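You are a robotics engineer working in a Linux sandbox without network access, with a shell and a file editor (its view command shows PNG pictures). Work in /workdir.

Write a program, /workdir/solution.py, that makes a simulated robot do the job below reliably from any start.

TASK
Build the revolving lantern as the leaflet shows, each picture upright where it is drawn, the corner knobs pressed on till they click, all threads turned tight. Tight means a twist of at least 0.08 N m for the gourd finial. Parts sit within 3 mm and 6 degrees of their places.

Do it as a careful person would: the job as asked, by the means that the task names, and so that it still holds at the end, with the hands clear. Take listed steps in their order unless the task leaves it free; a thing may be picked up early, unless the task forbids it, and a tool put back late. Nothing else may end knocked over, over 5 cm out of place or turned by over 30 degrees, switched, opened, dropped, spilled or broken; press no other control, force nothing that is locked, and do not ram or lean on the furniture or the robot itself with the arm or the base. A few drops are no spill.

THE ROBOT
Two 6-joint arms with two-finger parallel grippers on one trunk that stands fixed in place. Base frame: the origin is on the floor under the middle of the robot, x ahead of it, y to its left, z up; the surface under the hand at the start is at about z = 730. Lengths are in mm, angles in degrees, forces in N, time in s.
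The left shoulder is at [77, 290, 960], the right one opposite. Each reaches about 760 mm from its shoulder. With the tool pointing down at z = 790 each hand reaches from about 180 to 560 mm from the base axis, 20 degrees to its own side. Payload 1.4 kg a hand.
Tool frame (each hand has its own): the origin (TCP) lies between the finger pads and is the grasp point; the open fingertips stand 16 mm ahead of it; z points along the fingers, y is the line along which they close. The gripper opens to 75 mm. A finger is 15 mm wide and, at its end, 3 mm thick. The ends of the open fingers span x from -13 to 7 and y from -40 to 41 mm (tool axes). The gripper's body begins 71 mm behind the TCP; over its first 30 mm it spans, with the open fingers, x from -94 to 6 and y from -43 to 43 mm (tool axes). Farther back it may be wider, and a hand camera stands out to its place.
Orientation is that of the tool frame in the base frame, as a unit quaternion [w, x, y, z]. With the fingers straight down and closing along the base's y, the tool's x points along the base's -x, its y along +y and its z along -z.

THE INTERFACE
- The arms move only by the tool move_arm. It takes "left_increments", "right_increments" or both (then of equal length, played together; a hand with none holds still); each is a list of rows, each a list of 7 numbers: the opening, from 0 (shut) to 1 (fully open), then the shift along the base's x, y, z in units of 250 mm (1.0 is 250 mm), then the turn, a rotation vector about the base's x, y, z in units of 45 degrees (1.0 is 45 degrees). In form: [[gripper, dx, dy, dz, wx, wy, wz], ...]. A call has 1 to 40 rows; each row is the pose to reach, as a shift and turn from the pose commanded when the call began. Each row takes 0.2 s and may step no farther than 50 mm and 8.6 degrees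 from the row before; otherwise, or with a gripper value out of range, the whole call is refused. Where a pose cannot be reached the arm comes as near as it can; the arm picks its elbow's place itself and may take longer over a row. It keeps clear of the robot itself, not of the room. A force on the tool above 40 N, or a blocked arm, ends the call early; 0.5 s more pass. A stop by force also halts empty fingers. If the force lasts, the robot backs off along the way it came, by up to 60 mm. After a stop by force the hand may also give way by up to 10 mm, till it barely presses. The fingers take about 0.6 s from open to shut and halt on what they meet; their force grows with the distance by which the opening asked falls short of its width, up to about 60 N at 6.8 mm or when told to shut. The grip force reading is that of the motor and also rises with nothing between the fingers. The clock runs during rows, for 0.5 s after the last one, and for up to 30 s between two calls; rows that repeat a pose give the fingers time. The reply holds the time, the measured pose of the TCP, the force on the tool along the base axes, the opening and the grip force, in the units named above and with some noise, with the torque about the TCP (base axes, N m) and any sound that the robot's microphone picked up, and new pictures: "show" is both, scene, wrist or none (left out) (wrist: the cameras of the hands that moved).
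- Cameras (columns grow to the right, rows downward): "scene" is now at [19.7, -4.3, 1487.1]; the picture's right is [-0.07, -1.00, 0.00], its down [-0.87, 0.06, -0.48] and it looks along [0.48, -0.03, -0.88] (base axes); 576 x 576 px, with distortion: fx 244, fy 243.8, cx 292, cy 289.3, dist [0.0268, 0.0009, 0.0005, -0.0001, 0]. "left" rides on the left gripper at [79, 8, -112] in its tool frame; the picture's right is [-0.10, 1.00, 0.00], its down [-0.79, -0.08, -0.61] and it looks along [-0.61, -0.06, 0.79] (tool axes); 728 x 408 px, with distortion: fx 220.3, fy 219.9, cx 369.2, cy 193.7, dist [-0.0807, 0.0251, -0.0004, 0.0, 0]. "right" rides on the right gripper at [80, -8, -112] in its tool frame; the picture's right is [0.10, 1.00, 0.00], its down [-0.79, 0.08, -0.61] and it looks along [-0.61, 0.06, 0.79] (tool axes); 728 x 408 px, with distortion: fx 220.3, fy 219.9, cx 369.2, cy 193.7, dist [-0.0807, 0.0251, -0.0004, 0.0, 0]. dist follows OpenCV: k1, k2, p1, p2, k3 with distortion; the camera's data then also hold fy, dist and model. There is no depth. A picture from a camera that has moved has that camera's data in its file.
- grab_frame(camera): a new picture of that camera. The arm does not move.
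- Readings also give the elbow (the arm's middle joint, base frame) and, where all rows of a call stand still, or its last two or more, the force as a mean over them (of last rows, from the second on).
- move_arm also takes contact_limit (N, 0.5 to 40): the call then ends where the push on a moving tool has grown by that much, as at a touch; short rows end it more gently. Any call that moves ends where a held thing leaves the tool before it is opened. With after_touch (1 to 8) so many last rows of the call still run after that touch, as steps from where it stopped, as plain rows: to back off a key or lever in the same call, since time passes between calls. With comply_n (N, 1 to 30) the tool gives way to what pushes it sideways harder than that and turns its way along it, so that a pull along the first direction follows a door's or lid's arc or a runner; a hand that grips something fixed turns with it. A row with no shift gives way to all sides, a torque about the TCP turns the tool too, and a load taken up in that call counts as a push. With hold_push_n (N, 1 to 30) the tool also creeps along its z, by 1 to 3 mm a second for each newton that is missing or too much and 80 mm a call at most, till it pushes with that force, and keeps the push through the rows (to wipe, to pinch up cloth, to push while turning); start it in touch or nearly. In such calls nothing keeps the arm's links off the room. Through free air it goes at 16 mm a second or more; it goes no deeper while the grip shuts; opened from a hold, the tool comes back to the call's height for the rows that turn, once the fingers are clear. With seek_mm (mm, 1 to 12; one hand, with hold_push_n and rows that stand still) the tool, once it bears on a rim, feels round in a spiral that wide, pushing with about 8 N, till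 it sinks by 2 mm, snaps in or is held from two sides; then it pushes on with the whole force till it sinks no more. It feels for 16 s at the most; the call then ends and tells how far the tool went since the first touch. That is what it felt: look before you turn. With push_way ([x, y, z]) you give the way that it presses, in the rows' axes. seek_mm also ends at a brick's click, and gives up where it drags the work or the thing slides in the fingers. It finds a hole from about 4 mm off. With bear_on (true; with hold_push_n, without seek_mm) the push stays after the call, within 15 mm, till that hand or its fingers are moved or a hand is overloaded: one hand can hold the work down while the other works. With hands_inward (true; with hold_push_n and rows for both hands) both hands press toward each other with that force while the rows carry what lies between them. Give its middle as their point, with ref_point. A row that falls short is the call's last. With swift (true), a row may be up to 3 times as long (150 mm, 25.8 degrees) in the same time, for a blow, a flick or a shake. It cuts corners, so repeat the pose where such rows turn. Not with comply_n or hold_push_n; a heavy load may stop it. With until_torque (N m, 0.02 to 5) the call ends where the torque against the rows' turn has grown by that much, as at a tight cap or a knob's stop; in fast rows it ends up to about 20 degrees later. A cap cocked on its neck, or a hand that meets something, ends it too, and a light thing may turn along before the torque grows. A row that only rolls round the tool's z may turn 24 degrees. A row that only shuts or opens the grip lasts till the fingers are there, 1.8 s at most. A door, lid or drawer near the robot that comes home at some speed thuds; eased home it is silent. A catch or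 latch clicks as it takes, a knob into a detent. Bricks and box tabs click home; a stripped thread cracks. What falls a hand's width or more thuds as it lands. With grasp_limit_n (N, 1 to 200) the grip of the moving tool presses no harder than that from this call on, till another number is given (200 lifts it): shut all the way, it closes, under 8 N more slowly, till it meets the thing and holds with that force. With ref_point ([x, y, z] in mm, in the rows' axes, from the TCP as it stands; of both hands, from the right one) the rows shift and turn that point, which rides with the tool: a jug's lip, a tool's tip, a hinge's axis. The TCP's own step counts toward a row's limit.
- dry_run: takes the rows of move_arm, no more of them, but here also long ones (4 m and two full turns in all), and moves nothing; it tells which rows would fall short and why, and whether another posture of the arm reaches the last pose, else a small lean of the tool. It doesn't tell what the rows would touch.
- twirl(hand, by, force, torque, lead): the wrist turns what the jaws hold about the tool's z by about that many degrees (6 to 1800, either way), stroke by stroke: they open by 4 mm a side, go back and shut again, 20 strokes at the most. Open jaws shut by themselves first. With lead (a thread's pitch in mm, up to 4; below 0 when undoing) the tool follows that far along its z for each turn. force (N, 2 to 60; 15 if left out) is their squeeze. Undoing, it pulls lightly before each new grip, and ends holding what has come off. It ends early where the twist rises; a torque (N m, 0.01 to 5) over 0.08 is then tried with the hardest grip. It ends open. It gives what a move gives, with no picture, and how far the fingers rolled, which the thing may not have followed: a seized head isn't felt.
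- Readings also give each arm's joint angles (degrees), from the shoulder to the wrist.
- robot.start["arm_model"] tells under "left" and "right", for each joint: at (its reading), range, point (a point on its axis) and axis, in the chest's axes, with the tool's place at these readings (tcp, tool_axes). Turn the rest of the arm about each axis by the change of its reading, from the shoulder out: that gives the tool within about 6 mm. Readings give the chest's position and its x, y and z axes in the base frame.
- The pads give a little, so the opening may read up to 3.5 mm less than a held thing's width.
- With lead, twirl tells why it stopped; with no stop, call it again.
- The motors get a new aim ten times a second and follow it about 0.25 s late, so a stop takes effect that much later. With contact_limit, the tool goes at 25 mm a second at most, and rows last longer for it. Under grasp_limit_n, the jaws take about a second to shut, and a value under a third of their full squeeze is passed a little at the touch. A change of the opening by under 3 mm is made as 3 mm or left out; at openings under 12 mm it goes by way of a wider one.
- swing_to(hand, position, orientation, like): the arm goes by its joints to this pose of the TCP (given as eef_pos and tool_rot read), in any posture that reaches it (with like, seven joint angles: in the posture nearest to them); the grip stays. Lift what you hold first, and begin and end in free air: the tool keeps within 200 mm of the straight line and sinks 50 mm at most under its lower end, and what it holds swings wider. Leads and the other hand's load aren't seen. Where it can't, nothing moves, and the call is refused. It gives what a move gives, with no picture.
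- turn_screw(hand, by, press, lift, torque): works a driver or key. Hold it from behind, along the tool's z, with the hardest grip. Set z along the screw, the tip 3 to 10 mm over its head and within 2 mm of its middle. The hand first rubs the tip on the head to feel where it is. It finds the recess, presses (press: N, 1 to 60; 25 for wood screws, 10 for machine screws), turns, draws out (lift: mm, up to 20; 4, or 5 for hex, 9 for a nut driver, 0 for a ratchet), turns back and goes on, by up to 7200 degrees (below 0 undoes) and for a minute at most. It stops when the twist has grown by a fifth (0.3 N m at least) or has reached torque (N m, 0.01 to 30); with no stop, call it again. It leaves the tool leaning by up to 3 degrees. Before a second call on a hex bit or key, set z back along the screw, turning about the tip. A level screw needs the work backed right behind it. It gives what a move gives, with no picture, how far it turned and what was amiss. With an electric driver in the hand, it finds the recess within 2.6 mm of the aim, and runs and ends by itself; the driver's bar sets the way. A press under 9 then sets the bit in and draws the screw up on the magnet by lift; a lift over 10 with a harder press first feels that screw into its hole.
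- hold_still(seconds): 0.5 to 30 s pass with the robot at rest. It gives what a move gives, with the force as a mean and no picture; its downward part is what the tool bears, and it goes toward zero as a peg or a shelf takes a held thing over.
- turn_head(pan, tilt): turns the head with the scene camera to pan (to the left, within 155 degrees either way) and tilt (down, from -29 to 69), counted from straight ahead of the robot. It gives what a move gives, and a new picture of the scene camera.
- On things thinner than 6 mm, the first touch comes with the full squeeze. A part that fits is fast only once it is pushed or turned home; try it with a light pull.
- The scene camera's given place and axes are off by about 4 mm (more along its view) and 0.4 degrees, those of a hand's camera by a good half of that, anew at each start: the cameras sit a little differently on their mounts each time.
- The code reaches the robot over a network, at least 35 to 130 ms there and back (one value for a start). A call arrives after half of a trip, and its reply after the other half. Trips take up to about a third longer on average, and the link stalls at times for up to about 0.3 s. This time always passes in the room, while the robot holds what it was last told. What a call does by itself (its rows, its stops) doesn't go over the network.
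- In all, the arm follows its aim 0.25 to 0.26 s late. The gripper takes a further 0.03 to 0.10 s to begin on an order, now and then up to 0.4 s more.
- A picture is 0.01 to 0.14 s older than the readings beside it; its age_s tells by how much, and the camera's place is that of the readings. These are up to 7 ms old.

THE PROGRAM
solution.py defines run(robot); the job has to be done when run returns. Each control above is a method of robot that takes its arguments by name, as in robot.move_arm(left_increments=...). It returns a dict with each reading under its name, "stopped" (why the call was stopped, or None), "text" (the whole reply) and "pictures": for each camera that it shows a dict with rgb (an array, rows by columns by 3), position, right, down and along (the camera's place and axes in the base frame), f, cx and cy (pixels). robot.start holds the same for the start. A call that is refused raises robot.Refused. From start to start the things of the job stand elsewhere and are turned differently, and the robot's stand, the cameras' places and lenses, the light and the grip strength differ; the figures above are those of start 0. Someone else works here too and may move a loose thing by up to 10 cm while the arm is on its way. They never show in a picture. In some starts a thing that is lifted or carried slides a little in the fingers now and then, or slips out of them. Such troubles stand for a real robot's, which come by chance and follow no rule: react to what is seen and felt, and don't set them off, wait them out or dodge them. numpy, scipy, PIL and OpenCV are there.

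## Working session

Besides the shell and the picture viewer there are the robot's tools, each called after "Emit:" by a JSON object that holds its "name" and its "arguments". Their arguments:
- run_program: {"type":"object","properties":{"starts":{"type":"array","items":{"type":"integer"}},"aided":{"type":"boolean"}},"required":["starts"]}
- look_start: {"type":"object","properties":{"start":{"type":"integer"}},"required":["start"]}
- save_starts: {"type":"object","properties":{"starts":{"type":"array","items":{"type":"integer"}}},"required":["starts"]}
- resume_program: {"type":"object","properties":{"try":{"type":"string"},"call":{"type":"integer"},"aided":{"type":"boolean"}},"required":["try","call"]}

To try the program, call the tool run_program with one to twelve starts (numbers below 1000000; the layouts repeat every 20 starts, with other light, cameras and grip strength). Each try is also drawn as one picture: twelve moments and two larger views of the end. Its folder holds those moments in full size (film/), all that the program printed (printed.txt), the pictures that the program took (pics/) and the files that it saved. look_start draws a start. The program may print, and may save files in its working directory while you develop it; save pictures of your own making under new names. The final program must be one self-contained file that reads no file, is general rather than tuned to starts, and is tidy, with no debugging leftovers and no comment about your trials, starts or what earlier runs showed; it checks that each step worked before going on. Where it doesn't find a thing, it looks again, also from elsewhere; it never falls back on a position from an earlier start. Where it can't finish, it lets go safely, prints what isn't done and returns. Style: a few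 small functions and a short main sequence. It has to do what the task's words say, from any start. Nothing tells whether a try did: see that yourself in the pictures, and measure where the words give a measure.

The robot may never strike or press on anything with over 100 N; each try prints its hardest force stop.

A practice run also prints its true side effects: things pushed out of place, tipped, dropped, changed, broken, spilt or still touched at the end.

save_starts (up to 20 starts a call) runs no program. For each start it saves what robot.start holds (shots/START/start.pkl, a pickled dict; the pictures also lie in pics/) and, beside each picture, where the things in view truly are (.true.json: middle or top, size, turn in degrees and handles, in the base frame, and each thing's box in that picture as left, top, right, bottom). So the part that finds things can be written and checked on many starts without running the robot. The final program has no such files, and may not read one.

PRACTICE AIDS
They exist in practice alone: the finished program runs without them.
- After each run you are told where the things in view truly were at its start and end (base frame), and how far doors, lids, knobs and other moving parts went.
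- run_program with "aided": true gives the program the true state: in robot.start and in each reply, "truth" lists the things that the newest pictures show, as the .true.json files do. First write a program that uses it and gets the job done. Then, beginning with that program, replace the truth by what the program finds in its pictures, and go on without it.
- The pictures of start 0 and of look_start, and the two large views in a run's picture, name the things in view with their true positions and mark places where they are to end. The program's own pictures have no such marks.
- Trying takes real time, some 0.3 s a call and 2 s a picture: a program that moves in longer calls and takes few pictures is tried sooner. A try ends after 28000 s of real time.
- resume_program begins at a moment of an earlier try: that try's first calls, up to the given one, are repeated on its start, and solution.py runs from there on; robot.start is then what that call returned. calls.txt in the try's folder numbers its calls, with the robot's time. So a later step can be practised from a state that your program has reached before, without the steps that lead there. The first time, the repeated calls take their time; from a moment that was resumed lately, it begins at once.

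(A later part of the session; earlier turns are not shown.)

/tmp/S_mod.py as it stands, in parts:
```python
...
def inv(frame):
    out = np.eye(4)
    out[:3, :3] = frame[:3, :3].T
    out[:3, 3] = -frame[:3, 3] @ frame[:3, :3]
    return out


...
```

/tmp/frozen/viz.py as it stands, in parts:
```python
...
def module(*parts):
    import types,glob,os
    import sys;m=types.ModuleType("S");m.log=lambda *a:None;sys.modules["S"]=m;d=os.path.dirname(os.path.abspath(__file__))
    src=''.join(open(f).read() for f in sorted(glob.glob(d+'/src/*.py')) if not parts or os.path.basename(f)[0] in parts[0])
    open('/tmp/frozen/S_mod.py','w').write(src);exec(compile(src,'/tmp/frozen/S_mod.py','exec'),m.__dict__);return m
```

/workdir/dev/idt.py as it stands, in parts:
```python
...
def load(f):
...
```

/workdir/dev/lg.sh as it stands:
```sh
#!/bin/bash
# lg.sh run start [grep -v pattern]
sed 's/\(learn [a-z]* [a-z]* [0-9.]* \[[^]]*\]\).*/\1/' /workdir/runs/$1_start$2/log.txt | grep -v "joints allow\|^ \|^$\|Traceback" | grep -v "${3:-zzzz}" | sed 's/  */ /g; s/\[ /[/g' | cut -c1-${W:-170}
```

View /tmp/a.png

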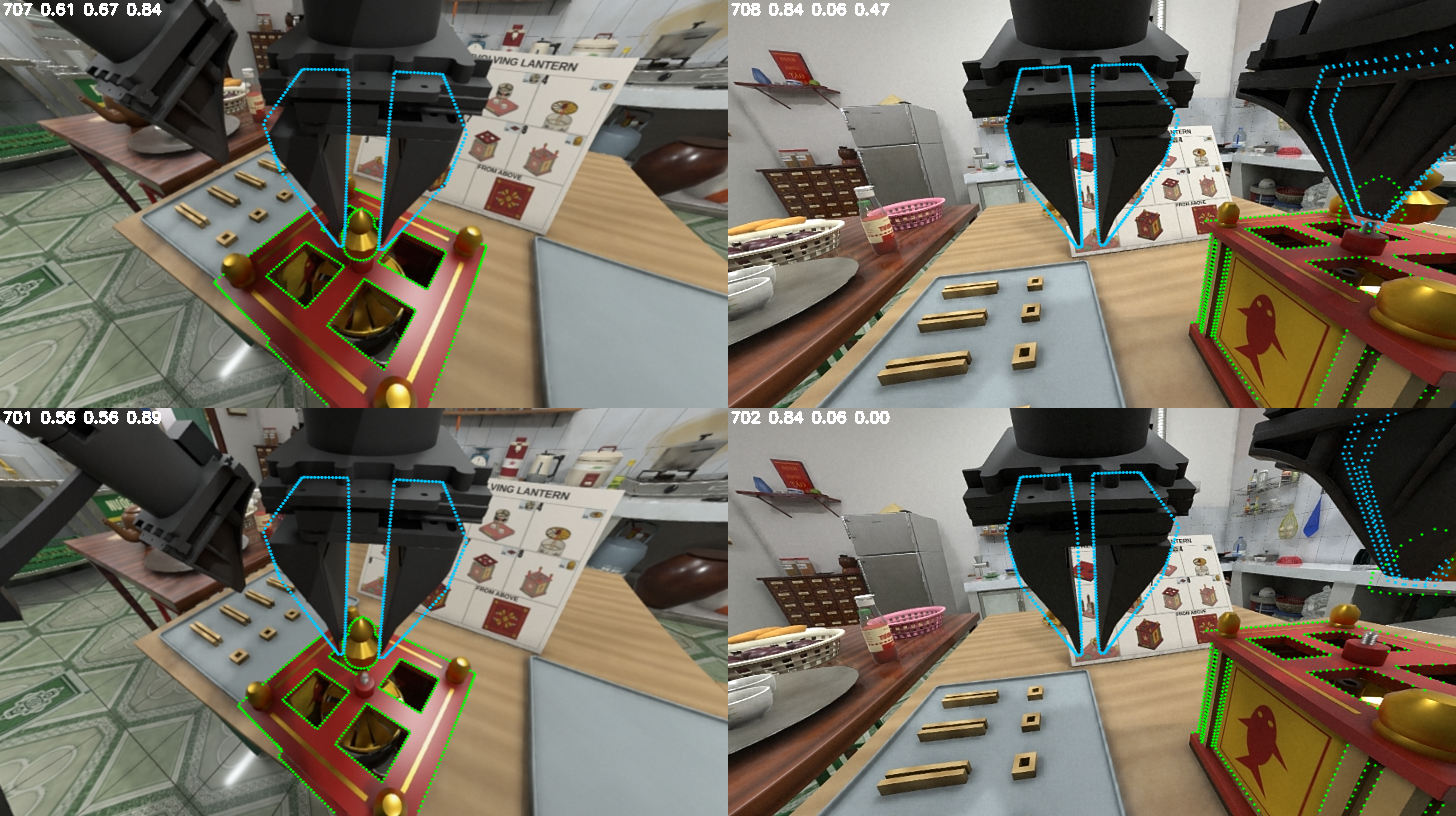

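```bash
cd /workdir/dev; grep -n "^\[\(68[6-9]\|69[0-9]\)|" ../runs/040_start65/log.txt | cut -c1-220; diff <(sed -n '/^def approach/,/^def holds/p' ../runs/040_start65/solution.py) <(sed -n '/^def approach/,/^def holds/p' src/g_steps.py); python3 - <<'E'
import pickle
T=pickle.load(open('/workdir/runs/040_start65/truth.pkl','rb'))
print(set(x['name'] for c,t,tr in T for x in tr))
E
```

```text
1092:[686|1444] ===== finial
1093:[686|1444] swing left 9 11 0 21
1094:[689|1450] plan 4 pitch 10 [-1.59  0.   22.21] yaws -43 30 [-32.77  44.46  95.72  31.13  90.95  11.21] cant 0
1095:[689|1450] swing right 22 43 0 16
1096:[691|1455] locate 0.83 [18.61  2.63  1.78  0.   -0.02 -0.  ]
1097:[692|1459]    stoop [-1.08  3.05  1.58 -5.55 -2.51 -1.27] [ 0.12  0.2  -0.18  0.27  0.38  0.03] [-0.38  1.01  0.68 -0.77 -0.93 -0.6 ] [-32.75  43.45  89.44  38.63  91.17  11.35]
1098:[692|1459] settle [ 0.76 -0.12  0.71]
1099:[693|1459] locate 0.71 [-0.76 -0.14  1.18 -0.02 -0.02 -0.  ]
1100:[694|1463]    stoop [-0.9   3.22  1.27 -5.66 -2.08 -1.15] [-0.12  0.09  0.12 -0.    0.07 -0.25] [-0.34  1.08  0.62 -0.68 -0.78 -0.59] [-32.92  47.53  89.73  34.29  90.97  11.05]
1101:[694|1463] settle [1.67 0.42 1.05]
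1102:[695|1465] gripped finial 23.8 16.5 [-1.02  1.41 -0.93]
1103:[697|1467] learn right slip 0.66 [ 0.45  0.97  1.7  -0.06  0.41  0.  ] 0.66 [ 0.12  0.85 -0.29  0.79  1.56 -0.74 -1.17  2.   -0.44]
1104:[697|1467] learn right slip 0.73 [-2.54  0.84  5.29 -0.05 -1.11  0.  ] 0.73 [ 0.12  0.85 -0.29  0.79  1.56 -0.74 -1.17  2.   -0.44]
1105:[698|1467] swing left 22 69 0 17
1106:[699|1474] lookout 0.23 31 False [ 27.11 192.88 170.96]
1107:[699|1474] swing right 13 17 887 23
{'red star panel', 'yellow carp panel', 'lantern leaflet', 'bamboo post', 'lantern spindle', 'green lotus panel', 'lantern works tray', 'tea tray', 'foil vane wheel', 'blue moon panel', 'lantern base', 'paper shadow drum', 'lantern frame tray', 'tin candle', 'lantern roof', 'corner knob', 'tea cup'}
```

```bash
cd /workdir/dev; python3 - <<'E'
import viz,fits,numpy as np,pickle
S=viz.module('abcdefgh');F=fits.load(S,'040_start65')
for f in F:
    if f['call'] in (691,693,697): print(f['call'],f['shape'],(f['eye']@f['prior'])[:3,3],(f['eye']@f['post'])[:3,3],(S.inv(f['prior'])@f['post'])[:3,3],f['post'][:3,3],np.sqrt(np.diag(f['spread'])))
E
grep -h -A3 "===== finial" ../runs/040_start*/log.txt | grep -c plan; for s in 63 72 73 75 76 78 79; do awk '/===== finial/{f=1} f' ../runs/040_start$s/log.txt | grep "locate\|plan\|slip\|lookout\|END\|hover\|over" | head -24 | sed 's/\(learn [a-z]* [a-z]* [0-9.]* \[[^]]*\]\).*/\1/; s/  */ /g' | cut -c1-110; echo; done | head -120
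```

```text
691 PART [ 398.21 -512.65  729.41] [ 413.41 -523.77  730.68] [18.61  2.63  1.78] [ -1.64 -52.52 221.72] [9.   9.   2.5  0.3  0.3  0.01]
693 PART [ 412.99 -523.46  730.38] [ 412.36 -523.07  731.58] [-0.76 -0.14  1.18] [ -2.95 -42.49 175.9 ] [3.5  3.5  2.5  0.3  0.3  0.01]
697 FINIAL [ 411.73 -523.26  752.61] [ 412.69 -522.87  754.29] [0.36 0.96 1.7 ] [ -1.13 -22.59 152.1 ] [1.03 0.6  1.   0.3  1.   0.3 ]
697 FINIAL [ 411.73 -523.26  752.61] [ 410.8  -521.23  757.98] [-2.28  0.83  5.29] [ -1.05 -21.69 147.73] [2.52 0.6  5.1  0.3  5.1  0.3 ]
9
[631|1308] plan 2 pitch 0 [-0. 0. 22.] yaws -37 60 [-33.32 41.34 101.37 35.41 91.24 3.04] cant 0
[634|1312] locate 0.82 [ 5.59 -1.87 -1.27 -0. -0.05 -0. ]
[636|1316] locate 0.74 [ 1.57 -0.13 -0.74 0.03 -0.07 0. ]
[640|1324] learn right slip 0.78 [ 0.3 0.4 0.12 0. -0.45 0. ]
[640|1324] learn right slip 0.81 [ 1.03 0.34 -0.27 -0. -3.07 0. ]
[642|1331] lookout 0.37 20 False [-42.75 191. 176.73]
[644|1338] learn right slip 0.7 [-0.24 0.46 0.02 0.01 -0.15 -0. ]
[644|1338] learn right slip 0.76 [-1.64 0.03 2.35 0.02 -2.9 0. ]
[645|1338] learn right slip 0.7 [-1.88 0.39 2.04 0.02 -0.34 -0. ]
[645|1338] learn right slip 0.64 [-1.81 0.44 2.34 0.01 0.7 -0. ]
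[645|1338] over [-1.87 -3.11 42.14]
[647|1345] learn right slip 0.55 [ 0.35 -0.26 -0.38 -0.01 -0.7 -0. ]
[647|1345] learn right slip 0.74 [-0.05 -0.23 0.31 0.01 -3.81 -0. ]
[648|1345] learn right slip 0.39 [-1.33 -0.29 1.05 0.01 -3.99 -0. ]
[648|1345] learn right slip 0.56 [-1.6 -0.3 1.19 0.01 -3.14 -0. ]
[648|1345] hover [-0.89 -2.4 15.89]
[650|1353] learn right slip 0.5 [ 0.41 0.15 0.16 0.01 -0.29 0. ]
[650|1353] learn right slip 0.54 [ 0.58 0.11 0.93 -0.01 -7.14 0. ]
[651|1353] learn right slip 0.39 [ 0.53 0.13 0.78 0.01 -0.4 0. ]
[651|1353] learn right slip 0.53 [ 0.59 0.15 1.02 0.01 -0.85 -0. ]
[651|1353] END True [-0.2 0.27 6.97] [ 0.8 -0.43 0.04]
[659|1379] locate 0.61 [ 0.05 -0.07 0.34 -0. -0. 0. ]
[669|1405] locate 0.66 [ 0.07 -0.12 -0.03 0. -0. 0. ]
[679|1431] locate 0.6 [ 0.14 -0.04 0.09 0. -0.01 0. ]

[733|1870] plan 4 pitch 10 [-1.59 0. 22.21] yaws -61 60 [-51.31 30.78 119.08 21.93 92.65 9.72] cant 0
[735|1875] locate 0.0 [0. 0. 0. 0. 0. 0.]
[766|1921] plan 4 pitch 10 [-1.59 0. 22.21] yaws -35 60 [-45.39 38.98 104.44 28.75 88.98 -10.61] cant 0
[768|1925] locate 0.87 [ 2.31 -0.04 -0.52 0.01 -0.04 0. ]
[770|1929] locate 0.86 [-0.21 -0.31 -0.14 -0.02 -0.03 0. ]
[774|1938] learn right slip 0.79 [ 0.19 0.33 0.24 -0.03 -0.59 0. ]
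[774|1938] learn right slip 0.87 [-0.63 0.24 1.26 -0.01 -2.69 0. ]
[776|1946] lookout 0.37 23 False [-42.56 191.24 174.64]
[778|1954] learn right slip 0.75 [-0.36 0.28 -0.25 -0. -0.33 0. ]
[778|1954] learn right slip 0.74 [-0.54 0.27 0.12 -0.01 -0.48 -0. ]
[779|1954] learn right slip 0.7 [-1.26 0.24 0.87 0. -0.57 0. ]
[779|1954] learn right slip 0.77 [-1.72 0.26 0.89 -0.01 -0.46 -0. ]
[779|1954] over [-0.82 -3.22 37.06]
[781|1960] learn right slip 0.71 [ 0.17 -0.05 -0.14 0.03 -0.27 0. ]
[781|1960] learn right slip 0.77 [ 0.32 -0.05 -0.39 0.01 -0.91 -0. ]
[782|1960] learn right slip 0.55 [-0.81 -0.07 0.25 0.03 -0.23 -0. ]
[782|1960] learn right slip 0.63 [-0.46 -0.06 0.7 0.03 0.88 -0. ]
[782|1960] hover [-0.71 -1.25 16.65]
[784|1968] learn right slip 0.72 [ 0.38 0.04 0.18 0.04 -0.18 -0. ]
[784|1968] learn right slip 0.76 [ 0.25 -0.01 0.55 0. -0.47 0. ]
[785|1968] learn right slip 0.69 [-0.03 0.02 0.68 0.04 -0.18 -0. ]
[785|1968] learn right slip 0.76 [-0. 0.03 0.84 0.03 0.26 -0. ]
[785|1968] END True [0.02 0.52 6.42] [ 0.47 -0.54 -0.18]
[793|1996] locate 0.79 [ 0.12 -0.09 0.72 0. -0. 0. ]

[779|1699] plan 4 pitch 10 [-1.59 0. 22.21] yaws -9 60 [-14.62 36.61 109.12 24.97 88.16 -5.02] cant 0
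[781|1702] locate 0.86 [ 3.37 -6.21 -1.27 -0.02 -0.05 -0. ]
[783|1706] locate 0.86 [ 1.24 0.25 -0.76 -0. -0.04 0. ]
[787|1714] learn right slip 0.91 [ 0.13 -0.07 0.35 -0.01 0.04 -0. ]
[789|1721] lookout 0.33 28 False [ 89.44 192.96 129.13]
[791|1727] learn right slip 0.69 [-0.06 0.17 0.22 0.02 0.32 -0. ]
[791|1727] learn right slip 0.72 [-0.22 0.19 0.31 0.02 1.05 -0. ]
[792|1727] learn right slip 0.62 [-1.91 0.09 3.03 0.02 -0.29 -0. ]
[792|1727] learn right slip 0.67 [-2.03 0.17 3.12 0.01 -0.73 -0. ]
[792|1727] over [-0.81 -5.22 41.6 ]
[794|1734] learn right slip 0.86 [-0.28 -0.24 -0.53 0.04 0.06 -0.01]
[795|1734] learn right slip 0.59 [-1. -0.26 0.26 0.05 -0.06 -0.01]
[795|1734] learn right slip 0.56 [-1. -0.24 0.18 0.05 -0.1 -0.01]
[795|1734] hover [ 0.08 -1.78 14.71]
[797|1742] learn right slip 0.8 [ 0.42 -0.02 -0.07 0.04 -0.18 -0.01]
[797|1742] learn right slip 0.8 [ 0.96 0.02 -0.65 0.05 0.38 0. ]
[798|1742] learn right slip 0.63 [-0.09 -0.02 0.29 0.02 -0.43 -0. ]
[798|1742] learn right slip 0.71 [-0.2 -0.02 0.22 0.02 -1.84 -0. ]
[798|1742] END True [0.03 0.75 6.16] [ 0.59 -0.53 -0.52]
[806|1767] locate 0.72 [ 0.11 -0.15 0.38 0. -0. 0. ]
[816|1794] locate 0.59 [ 0.11 -0.04 0.41 0. -0. 0. ]
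[826|1821] locate 0.61 [ 0.05 -0.2 -0.38 0. -0. 0. ]
[836|1847] locate 0.78 [ 0.01 -0.18 -0.38 0. -0. 0. ]
[846|1874] locate 0.83 [-0.07 -0.17 -0.96 0. -0. 0. ]

[639|1694] plan 1 pitch 0 [-0. 0. 22.] yaws -64 30 [-51.49 47.55 88.96 41.5 91.62 12.99] cant 0
[641|1698] locate 0.83 [-1.34 -1.66 -0.7 -0. -0.05 0. ]
[643|1702] locate 0.63 [ 0.31 -0.63 0.29 0.02 -0.05 0. ]
[648|1715] learn right slip 0.63 [ 0.56 0.29 0.32 -0.02 -0.28 0. ]
[648|1715] learn right slip 0.61 [ 1.66 0.46 1.7 0.01 -11.2 -0. ]
[650|1724] lookout 0.27 22 False [-41.31 191.83 177.55]
[652|1732] learn right slip 0.57 [ 0.11 0.27 0.36 -0.02 -0.02 -0. ]
[652|1732] learn right slip 0.64 [-1.51 0.28 2.83 -0.02 -2.29 -0. ]
[653|1732] learn right slip 0.64 [-1.9 0.2 2.62 0.01 -0.41 0. ]
[653|1732] learn right slip 0.7 [-1.98 0.24 2.87 -0.02 -1.73 0. ]
[653|1732] over [ 2.73 -1.13 40.44]
[655|1741] learn right slip 0.68 [ 0.29 0.54 0.13 0.01 -0.22 -0. ]
[655|1741] learn right slip 0.71 [-0.74 0.13 1.84 0.03 -4.45 0. ]
[656|1741] learn right slip 0.41 [ 1.73 0.6 -0.85 0. -0.11 -0. ]
[656|1741] learn right slip 0.34 [ 1.8 0.59 -4.77 0. -2.65 -0. ]
[656|1741] hover [ 2.54 0.65 15.75]
[658|1748] learn right slip 0.55 [ 0.92 -0.12 -0.09 0.02 -0.66 0. ]
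[658|1748] learn right slip 0.74 [ 1.3 -0.49 -1.09 -0. -6.73 0. ]
[659|1748] learn right slip 0.47 [ 0.26 -0.59 0.68 0.01 -7.52 0. ]
[659|1748] learn right slip 0.61 [ 0.23 -0.55 1.94 -0. -3.82 0. ]
[659|1748] END True [1.04 0.16 7.1 ] [ 1.68 -3.11 -0.02]
[667|1776] locate 0.57 [ 0.08 -0.09 0.55 0. -0. 0. ]
[677|1804] locate 0.69 [-0. -0.05 -0.15 0. -0. -0. ]
[687|1831] locate 0.72 [-0.07 -0.07 -0.56 0. -0. -0. ]

[640|1721] plan 4 pitch 0 [-0. 0. 22.] yaws -83 60 [-44.99 21.99 135.16 19.74 90.53 39.37] cant 0
[642|1726] locate 0.76 [ 1.15 -3.24 -1.05 0. -0.05 0. ]
[644|1730] locate 0.63 [ 1.4 0.14 -1.06 0.03 -0.06 0. ]
[648|1739] learn right slip 0.7 [-0.37 0.3 -0.54 -0.01 -0.52 -0. ]
[648|1739] learn right slip 0.78 [ 0.19 0.37 -0.9 0.01 -4.28 -0. ]
[650|1746] lookout 0.41 18 False [-39.18 241.58 130.69]
[652|1754] learn right slip 0.65 [-0.84 0.27 -0.72 0.01 -0.37 0. ]
[652|1754] learn right slip 0.77 [-1.33 0.31 0.46 0.02 -2.16 -0. ]
[653|1754] learn right slip 0.7 [-1.17 0.31 0.51 0.03 -1.77 -0. ]
[653|1754] learn right slip 0.7 [-1.06 0.32 0.6 0.03 -0.81 -0. ]
[653|1754] over [-2.99 2.95 43.42]
[655|1765] learn right slip 0.5 [-0.37 0.11 -0.42 -0.02 -0.37 0. ]
[655|1765] learn right slip 0.67 [-0.78 -0.02 0.17 -0.04 -2.97 -0. ]
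[656|1765] learn right slip 0.51 [ 5.33 0.41 -8.15 -0.07 1.07 0.01]
[656|1765] learn right slip 0.54 [ 5.41 0.26 -8.56 -0.06 0.63 0. ]
[656|1765] hover [5.32 3.63 6.11]
[658|1773] learn right slip 0.53 [-0.54 0.38 0.15 -0.01 0.46 -0. ]
[658|1773] learn right slip 0.6 [-1.9 0.41 1.74 -0.04 2.17 0. ]
[659|1773] learn right slip 0.22 [-0.93 0.43 -1.08 -0.01 0.73 -0. ]
[659|1773] learn right slip 0.28 [-0.04 0.4 -6.68 -0.02 1.41 -0. ]
```

```bash
cd /workdir/dev; cat > te.py <<'E'
import pickle,glob,sys,re,numpy as np
np.set_printoptions(precision=1,suppress=True,linewidth=250)
for side in map(int,sys.argv[2]):
  for f in sorted(glob.glob(f'/workdir/runs/{sys.argv[1]}/state*.pkl'),key=lambda f:int(re.findall(r'state(\d+)',f)[0]))[::int(sys.argv[3]) if len(sys.argv)>3 else 1]:
    s=pickle.load(open(f,'rb'));e=s['arms'][side]['errors']
    print(side,s['call'],'off',e[:6],'mount',e[6:12],'play',e[12:18],'shift',e[18:21],'site',e[21:24],'tilt',e[30:])
E
python3 te.py 040_start65 10 | sed 's/  */ /g; s/\[ /[/g'; python3 - <<'E'
import pickle
T=pickle.load(open('/workdir/runs/040_start65/truth.pkl','rb'))
for c,t,tr in T:
    if c in (701,702,707,708):
        for x in tr:
            if x['name'] in('lantern base','lantern roof','corner knob'): print(c,x['name'],x['centre'],x['foot_top_z'],x['tilt'],x['yaw'])
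E
```

```text
1 80 off [0.2 0.4 0. 0.6 1.5 -0.6] mount [-0.6 1.9 0. -0.1 0. -0. ] play [0. 0. -0. -0. 0. 0.] shift [0.5 0.2 -6.1] site [380.4 -54.9 -7.5] tilt [-0.2 -0.6]
1 109 off [0.2 0.4 -0. 0.7 1.5 -0.5] mount [-0.7 1.9 -0. -0.1 0. -0. ] play [0. 0. -0. -0. 0. -0.] shift [0.5 0.3 -6.5] site [380.7 -56.1 -7.8] tilt [-0.2 -0.7]
1 138 off [0.2 0.4 -0. 0.7 1.5 -0.5] mount [-0.8 2. -0.1 -0.1 0. -0. ] play [0. -0.1 -0. 0.1 -0.1 0. ] shift [0.6 0.2 -6.5] site [380.5 -55.7 -7.6] tilt [-0.2 -0.7]
1 167 off [0.2 0.5 -0.1 0.6 1.4 -0.3] mount [-1. 2. -0.2 -0. 0. -0.1] play [-0. -0.1 -0.1 0.1 -0.1 0. ] shift [0.6 0.2 -5.9] site [379.9 -53.8 -7.8] tilt [-0.2 -0.7]
1 200 off [0.2 0.6 -0.2 0.7 1.5 -0.4] mount [-1. 1.9 -0.2 -0.1 0. -0. ] play [-0. -0.1 -0. -0. 0. -0. ] shift [0.6 0.2 -6.1] site [380.1 -52.8 -7.7] tilt [-0.1 -0.7]
1 230 off [0.2 0.6 -0.2 0.7 1.5 -0.4] mount [-1. 1.9 -0.1 -0.1 0. -0. ] play [-0. -0. -0. -0. 0. -0.] shift [0.6 0.2 -6. ] site [380.4 -53.6 -7.6] tilt [-0.1 -0.7]
1 287 off [0.2 0.4 0.1 0.6 1.8 -0.6] mount [-1. 1.9 0. -0.1 0.1 -0. ] play [0. 0.2 0.2 0.1 0. -0. ] shift [0.4 0.2 -6.8] site [386.2 -57.1 -8.1] tilt [0.1 -0.6]
1 329 off [0.2 0.5 0.2 0.7 2. -0.6] mount [-1. 1.9 -0. -0.1 0.1 0. ] play [0. 0.3 0.3 0.2 0. -0. ] shift [0.3 0.2 -7.3] site [386.9 -58. -8.3] tilt [0.3 -0.6]
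1 358 off [0.2 0.5 0.3 0.6 1.9 -0.7] mount [-1.3 2.1 -0.1 -0. 0.1 0. ] play [-0.1 -0.2 -0.3 -0. -0. 0.1] shift [0.4 0.1 -7.8] site [382.4 -56. -7.7] tilt [0.3 -0.7]
1 391 off [0.2 0.5 0.3 0.5 1.9 -0.7] mount [-1.3 2.1 -0.2 -0.1 0.1 0. ] play [0. -0. -0. 0. 0.1 -0.1] shift [0.4 0.1 -7.7] site [384.3 -56.3 -7.7] tilt [0.3 -0.7]
1 421 off [0.2 0.5 0.2 0.6 1.8 -0.8] mount [-1.2 2.1 -0.2 -0.1 0.1 0. ] play [0. -0. 0. -0.1 0.2 -0.1] shift [0.4 0.1 -7.7] site [383.5 -57.8 -7.4] tilt [0.2 -0.7]
1 452 off [0.2 0.5 0.2 0.6 1.8 -0.8] mount [-1.2 2.1 -0.2 -0.1 0.1 0. ] play [0. -0. -0. -0.2 0.3 -0.1] shift [0.4 0.1 -7.7] site [383.6 -57.7 -7.3] tilt [0.2 -0.7]
1 485 off [0.2 0.5 0.2 0.6 1.8 -0.9] mount [-1.2 2. -0.3 -0.1 0.1 0. ] play [-0. -0.1 -0.1 -0.3 0.3 -0.1] shift [0.4 0.1 -7.6] site [383.8 -57. -7.1] tilt [0.2 -0.7]
1 521 off [0.1 0.8 -0.1 0.7 1.8 -0.8] mount [-1. 2. -0.2 -0.1 0.1 0. ] play [-0.1 -0.4 -0.7 -0.1 -0.3 0.2] shift [0.5 0.1 -7.8] site [382.1 -52.5 -7. ] tilt [0.2 -0.8]
1 554 off [0.1 0.9 -0.2 0.7 1.8 -0.8] mount [-1. 2. -0.3 -0.1 0.2 0.1] play [0. 0.1 0. -0.1 -0. 0. ] shift [0.5 0.1 -8. ] site [380.8 -53.8 -7.1] tilt [0.2 -0.8]
1 586 off [0.1 0.9 -0.1 0.7 1.8 -0.8] mount [-1. 2. -0.1 -0.1 0.2 0.1] play [0.1 -0. -0. 0.2 0.1 -0.1] shift [0.5 0.1 -7.9] site [382. -55.3 -7.2] tilt [0.2 -0.8]
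1 617 off [0.1 0.9 -0.2 0.7 1.8 -0.8] mount [-1. 2. -0.5 -0.1 0.2 0.1] play [-0.1 -0.1 -0.2 0.1 0. 0. ] shift [0.6 0.1 -8.2] site [379.6 -54.4 -7.1] tilt [0.1 -0.8]
1 651 off [0.1 0.9 -0.2 0.8 1.7 -0.8] mount [-1.1 2. -0.5 -0.1 0.2 0. ] play [-0. -0.5 -0.4 -0.1 -0.1 0.1] shift [0.6 0.1 -8.2] site [379.9 -53.8 -6.4] tilt [0.1 -0.9]
1 686 off [0.1 0.8 -0.3 0.8 1.6 -0.7] mount [-1.2 2. -0.4 -0.1 0.1 0. ] play [-0. -0.9 -0.7 -0.3 -0.3 0.1] shift [0.6 0.1 -8. ] site [378.5 -52.1 -6.4] tilt [-0. -0.9]
0 80 off [-0.2 0.6 -0.3 -3.6 -1.3 3.4] mount [-3.2 0.6 1.5 0. 0.1 0.1] play [-0. -0. 0. 0. 0. -0.] shift [1.4 0.4 -4.9] site [378.4 -57. -7.6] tilt [0.4 -0.5]
0 109 off [-0.1 0.6 -0.3 -3.5 -1.5 3.7] mount [-3. 0.5 2.1 0. 0.2 0.1] play [0.1 0. 0.1 0.1 -0.1 0. ] shift [1.4 0.3 -5.2] site [379.2 -55.2 -7.2] tilt [0.4 -0.7]
0 138 off [-0.1 0.6 -0.2 -3.6 -1.5 3.8] mount [-3.1 0.6 2.2 0.1 0.2 0.1] play [0. -0.1 -0. -0. -0. 0. ] shift [1.4 0.3 -4.9] site [380.2 -55.6 -7. ] tilt [0.4 -0.6]
0 167 off [-0.1 0.6 -0.3 -3.6 -1.5 3.9] mount [-3.2 0.5 2.1 0.1 0.2 0.1] play [-0. -0.1 -0.2 -0.2 -0. 0.1] shift [1.5 0.3 -4.8] site [376.8 -54.9 -7.2] tilt [0.4 -0.6]
0 200 off [-0.1 0.6 -0.4 -3.5 -1.5 3.9] mount [-3.1 0.5 2.1 0.1 0.2 0.1] play [-0. -0.1 -0.1 -0. 0. 0. ] shift [1.5 0.3 -4.7] site [375.8 -56.2 -7.4] tilt [0.4 -0.7]
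0 230 off [-0.1 0.6 -0.3 -3.5 -1.5 3.9] mount [-3.2 0.5 2. 0.1 0.2 0.1] play [-0. -0. 0. -0. 0. -0.] shift [1.5 0.3 -4.8] site [376.6 -57.1 -7.6] tilt [0.4 -0.7]
0 287 off [-0.1 0.6 -0.4 -3.5 -1.5 4. ] mount [-3.1 0.5 1.7 0.1 0.2 0.1] play [0. 0. 0. 0. -0. 0.] shift [1.5 0.3 -4.9] site [377.1 -56.6 -7.4] tilt [0.5 -0.7]
0 329 off [-0.1 0.7 -0.4 -3.5 -1.6 4. ] mount [-3.1 0.5 1.8 0.1 0.2 0.1] play [0. -0. -0. -0. 0. -0.] shift [1.6 0.3 -5.7] site [376.3 -56.5 -7.2] tilt [0.4 -0.8]
0 358 off [-0.1 0.7 -0.4 -3.5 -1.6 3.9] mount [-3. 0.5 1.7 0.1 0.2 0.1] play [0. -0.1 -0. 0.1 -0. -0. ] shift [1.6 0.2 -5.7] site [377.5 -55.9 -7. ] tilt [0.4 -0.9]
0 391 off [-0.1 0.7 -0.4 -3.6 -1.6 3.9] mount [-3.1 0.6 1.6 0.2 0.2 0.1] play [0. -0.1 -0.1 -0. 0. -0. ] shift [1.6 0.3 -5.5] site [378.8 -56.8 -6.9] tilt [0.4 -0.8]
0 421 off [-0.1 0.7 -0.4 -3.6 -1.5 4. ] mount [-3. 0.8 1.4 0.1 0.2 0.1] play [0. -0.1 -0.1 0. 0. -0. ] shift [1.5 0.3 -5.5] site [376.6 -55.3 -7. ] tilt [0.4 -0.8]
0 452 off [-0.1 0.7 -0.5 -3.5 -1.6 3.9] mount [-3.1 0.8 1.2 0.2 0.2 0.1] play [0. -0.2 -0.1 0.3 0. -0.1] shift [1.5 0.2 -5.5] site [376.9 -54.6 -7.1] tilt [0.4 -0.8]
0 485 off [-0.1 0.8 -0.7 -3.4 -1.5 3.8] mount [-3.3 0.7 0.7 0.2 0.1 0.1] play [0. -0.1 -0.1 0. 0.1 -0. ] shift [1.6 0.3 -5.7] site [378.2 -55. -7.2] tilt [0.4 -0.7]
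0 521 off [-0.1 0.8 -0.7 -3.3 -1.5 3.8] mount [-3.2 0.7 1.1 0.2 0.1 0.1] play [-0. 0. 0. 0. 0.1 -0. ] shift [1.6 0.3 -5.8] site [376.6 -55.8 -7. ] tilt [0.4 -0.8]
0 554 off [-0.1 0.8 -0.7 -3.4 -1.5 3.8] mount [-3.2 0.6 1.3 0.2 0.1 0.1] play [0.1 0.1 0. -0.3 -0. -0. ] shift [1.5 0.3 -5.7] site [378. -53.8 -7.1] tilt [0.4 -0.8]
0 586 off [-0.1 0.8 -0.7 -3.4 -1.5 3.8] mount [-3.3 0.6 1.3 0.2 0.1 0. ] play [-0. -0. -0. -0.1 -0. 0. ] shift [1.5 0.3 -5.7] site [377.7 -56. -7.2] tilt [0.4 -0.7]
0 617 off [-0.1 0.8 -0.7 -3.4 -1.5 3.8] mount [-3.3 0.6 1.3 0.2 0.1 0. ] play [0. 0. 0. 0. 0. -0.] shift [1.5 0.3 -5.7] site [377.9 -55.7 -7.3] tilt [0.4 -0.7]
0 651 off [-0.1 0.8 -0.6 -3.4 -1.5 3.8] mount [-3.2 0.7 1.2 0.2 0.1 0.1] play [-0. 0. 0.1 -0.1 0.1 -0. ] shift [1.5 0.3 -6. ] site [377.6 -57.4 -6.2] tilt [0.3 -0.8]
0 686 off [-0.1 0.8 -0.6 -3.4 -1.5 3.8] mount [-3.1 0.6 1.4 0.2 0.1 0.1] play [-0. 0.1 0. -0.1 -0.1 0.1] shift [1.5 0.3 -5.8] site [377.4 -57.5 -7.1] tilt [0.3 -0.8]
701 lantern base [379.0, -56.0, 742.0] [730.0, 754.0] 0 83.0
701 lantern roof [379.0, -56.0, 895.0] [880.0, 910.0] 0 -97.0
701 corner knob [326.0, 11.0, 900.0] [888.0, 911.0] 0 -103.0
702 lantern base [379.0, -56.0, 742.0] [730.0, 754.0] 0 83.0
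702 lantern roof [379.0, -56.0, 895.0] [880.0, 910.0] 0 -97.0
702 corner knob [326.0, 11.0, 900.0] [888.0, 911.0] 0 -103.0
707 lantern base [379.0, -56.0, 742.0] [730.0, 754.0] 0 83.0
707 lantern roof [379.0, -56.0, 895.0] [880.0, 910.0] 0 -97.0
707 corner knob [326.0, 11.0, 900.0] [888.0, 911.0] 0 -103.0
708 lantern base [379.0, -56.0, 742.0] [730.0, 754.0] 0 83.0
708 lantern roof [379.0, -56.0, 895.0] [880.0, 910.0] 0 -97.0
708 corner knob [326.0, 11.0, 900.0] [888.0, 911.0] 0 -103.0
```

```bash
cd /workdir/dev; ./lg.sh 040 68 "stops so far: .$\|stoop\|swing" | awk -F'[[|]' '$2>=598 && $2<=690' | cut -c1-150; python3 te.py 040_start68 01 3| sed 's/  */ /g; s/\[ /[/g'; python3 fits.py 040_start68 608,645,686,727 4 300; for s in 63 72 75; do grep -m4 twist ../runs/040_start$s/log.txt; done
```

```text
[599|1280] learn left site 0.69 [348.28 -66.74 -6.18]
[599|1280] locate 0.91 [-0.03 -0.29 0.02 0.19 -0.24 0.19]
[599|1280] inspect left roof 0.91 [-0.03 -0.29 0.02] [0.19 -0.24 0.19]
[600|1280] learn right site 0.89 [346.09 -67.7 -6.05]
[600|1280] locate 0.86 [0.06 -0.88 -1.35 0.16 0.09 0.19]
[600|1280] inspect right roof 0.86 [0.06 -0.88 -1.35] [0.16 0.09 0.19]
[600|1280] ===== knob
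[602|1288] TEXT dry_run left hand would fall short: row 7 (row 7: the arm would meet the robot's body; short by 32.0 mm and 2.0 degrees; no clear post
[604|1288] plan 157 pitch 10 [3.53 0. 20.52] yaws 33 30 [44.41 22.31 137.93 17.07 81.12 75.75] cant 0
[606|1293] locate 0.95 [-2.34 0.42 -0.05 0.02 -0. -0. ]
[607|1297] settle [-0.83 -0.04 -0.86]
[608|1297] locate 0.0 [0. 0. 0. 0. 0. 0.]
[608|1297] TROUBLE the knob is not where it was
[637|1342] identify finial [0.9 0.38 0.37]
[637|1342] identify knob [1.42 1.37 1.09 0.88 0.32 0.3 ]
[639|1345] TEXT dry_run left hand would fall short: row 7 (row 7: the arm would meet the robot's body; short by 31.0 mm and 3.0 degrees; no clear post
[641|1345] plan 152 pitch 10 [3.53 0. 20.52] yaws 29 30 [45.06 23.44 136.22 18.58 80.94 72.44] cant 0
[643|1352] locate 0.95 [1.04 0.52 0.05 0. 0.01 -0. ]
[644|1356] settle [0.05 0.75 -0.45]
[645|1356] locate 0.0 [0. 0. 0. 0. 0. 0.]
[645|1356] TROUBLE the knob is not where it was
[674|1401] identify finial [0.93 0.36 0.32]
[674|1401] identify knob [1.41 1.39 1.1 1.02 0.27 0.24]
[678|1404] TEXT dry_run left hand would fall short: row 7 (row 7: the arm would meet the robot's body; short by 31.0 mm and 3.0 degrees; no clear post
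[679|1404] TEXT dry_run left hand would fall short: row 7 (row 7: the arm would meet the robot's body; short by 39.0 mm and 0.0 degrees; no clear post
[680|1404] TEXT dry_run left hand would fall short: row 7 (row 7: the arm would meet the robot's body; short by 43.0 mm and 0.0 degrees; no clear post
[681|1404] TEXT dry_run left hand would fall short: row 7 (row 7: the arm would meet the robot's body; short by 50.0 mm and 0.0 degrees; no clear post
[682|1404] TEXT dry_run left hand would fall short: row 7 (row 7: the arm would meet the robot's body; short by 38.0 mm and 0.0 degrees; no clear post
[684|1404] plan 629 pitch 0 [2. 0. 21.] yaws -2 -90 [53.38 22.66 132.78 19.76 90.51 49.65] cant 0
[686|1412] locate 0.0 [0. 0. 0. 0. 0. 0.]
[686|1412] TROUBLE the knob is not where it was
0 79 off [0. 0.4 0.3 3.7 -1.4 1.4] mount [-0.2 2.1 0.2 0.1 -0. -0.1] play [-0. 0. -0. -0. 0. -0.] shift [0.6 0.3 -6. ] site [349. -69.1 -7.7] tilt [0.4 -0.6]
0 165 off [0. 0.5 0.3 3.7 -1.5 1.6] mount [-0.2 2.1 -0. 0.1 -0. -0.1] play [-0. -0.2 -0.3 -0.3 -0.1 0.1] shift [0.7 0.3 -6.4] site [348.7 -67.1 -7.6] tilt [0.5 -0.7]
0 266 off [0. 0.8 0.2 3.7 -1.7 2.1] mount [-0.1 2. -0.2 0.1 -0. -0.1] play [0. 0. 0. 0.1 -0. 0. ] shift [0.9 0.2 -6.4] site [348.4 -68.2 -7.7] tilt [0.5 -0.9]
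0 359 off [0. 0.9 0.1 3.7 -1.7 2. ] mount [-0.1 2.2 -0.2 0.1 -0. -0.1] play [-0. -0. -0. 0.1 -0.1 0. ] shift [0.9 0.2 -7. ] site [348.2 -67.9 -7. ] tilt [0.5 -1. ]
0 530 off [0. 0.8 -0.2 4.2 -1.9 2. ] mount [-0.1 2.3 -0.5 0.1 0. -0.1] play [-0. 0. 0. 0.2 -0.1 0.1] shift [0.9 0.2 -7.1] site [346.9 -65.5 -6.3] tilt [0.6 -1.1]
1 79 off [0. 0.5 0.2 3.4 -1.6 -0.5] mount [2.3 -0.6 -1.7 0.1 -0. -0. ] play [-0. 0. 0. -0. -0. 0.] shift [0.9 -0.6 -5.2] site [347.2 -67.5 -7. ] tilt [-0.4 -0.8]
1 165 off [0. 0.7 0.1 3.3 -1.6 -0.5] mount [2. -0.7 -1.9 0.1 0. 0. ] play [0. -0. 0. 0.2 -0. 0. ] shift [0.9 -0.8 -5.3] site [347.3 -67.2 -7. ] tilt [-0.5 -0.8]
1 266 off [0.1 0.7 0. 3.6 -1.5 -0.5] mount [2.2 -0.7 -1.6 0.1 0.1 0. ] play [0. 0.1 0.1 0.1 -0.1 -0. ] shift [0.8 -0.8 -5.7] site [348.8 -69.4 -7. ] tilt [-0.4 -0.9]
1 359 off [0.1 0.7 0. 3.5 -1.5 -0.5] mount [2.1 -0.7 -1.7 0.1 0.1 0.1] play [0. 0.1 0.1 0.2 -0. -0. ] shift [0.9 -0.8 -4.9] site [349.4 -68.2 -7. ] tilt [-0.5 -0.8]
1 530 off [0.1 0.6 -0.1 3.7 -1.6 -0.5] mount [1.9 -0.9 -2.3 0.1 0.1 0.1] play [0. -0.2 -0.2 -0.1 0. -0. ] shift [0.8 -1.2 -5.5] site [345.5 -66.5 -5. ] tilt [-0.6 -0.9]
[653|1365] twist -46 0.09 24.3 [0.17 0.34 6.03] [4.3, 2.5, 6.6]
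[654|1368] twist -92 0.1 24.3 [-0.05 -0.43  5.83] [3.6, 2.6, 5.4]
[662|1388] twist 30 0.08 24.3 [-0.85  1.06  4.72] [-4.9, -4.3, 2.0]
[663|1391] twist -29 0.08 24.3 [0.42 0.11 5.16] [3.6, 4.6, 4.8]
[787|1982] twist -46 0.07 24.0 [0.27 0.35 5.26] [3.7, 2.7, 5.3]
[788|1984] twist -92 0.02 24.0 [-1.06 -0.58  5.15] [2.9, 3.5, 3.7]
[796|2006] twist 30 0.04 24.0 [-0.02  0.86  6.09] [-4.6, -4.5, 2.7]
[797|2009] twist -30 0.04 24.0 [ 0.31 -0.38  5.78] [5.0, 5.6, 4.8]
[661|1761] twist -71 0.11 24.1 [ 0.42 -0.83  6.29] [4.9, 2.8, 5.5]
[662|1764] twist -92 0.1 24.1 [-0.05 -0.72  6.24] [3.8, 2.2, 5.2]
[670|1785] twist 30 0.08 23.9 [-1.64  0.74  3.32] [-3.5, -3.3, 2.6]
[671|1789] twist -29 0.07 23.9 [-0.28  0.3   3.92] [4.9, 2.8, 3.7]
```

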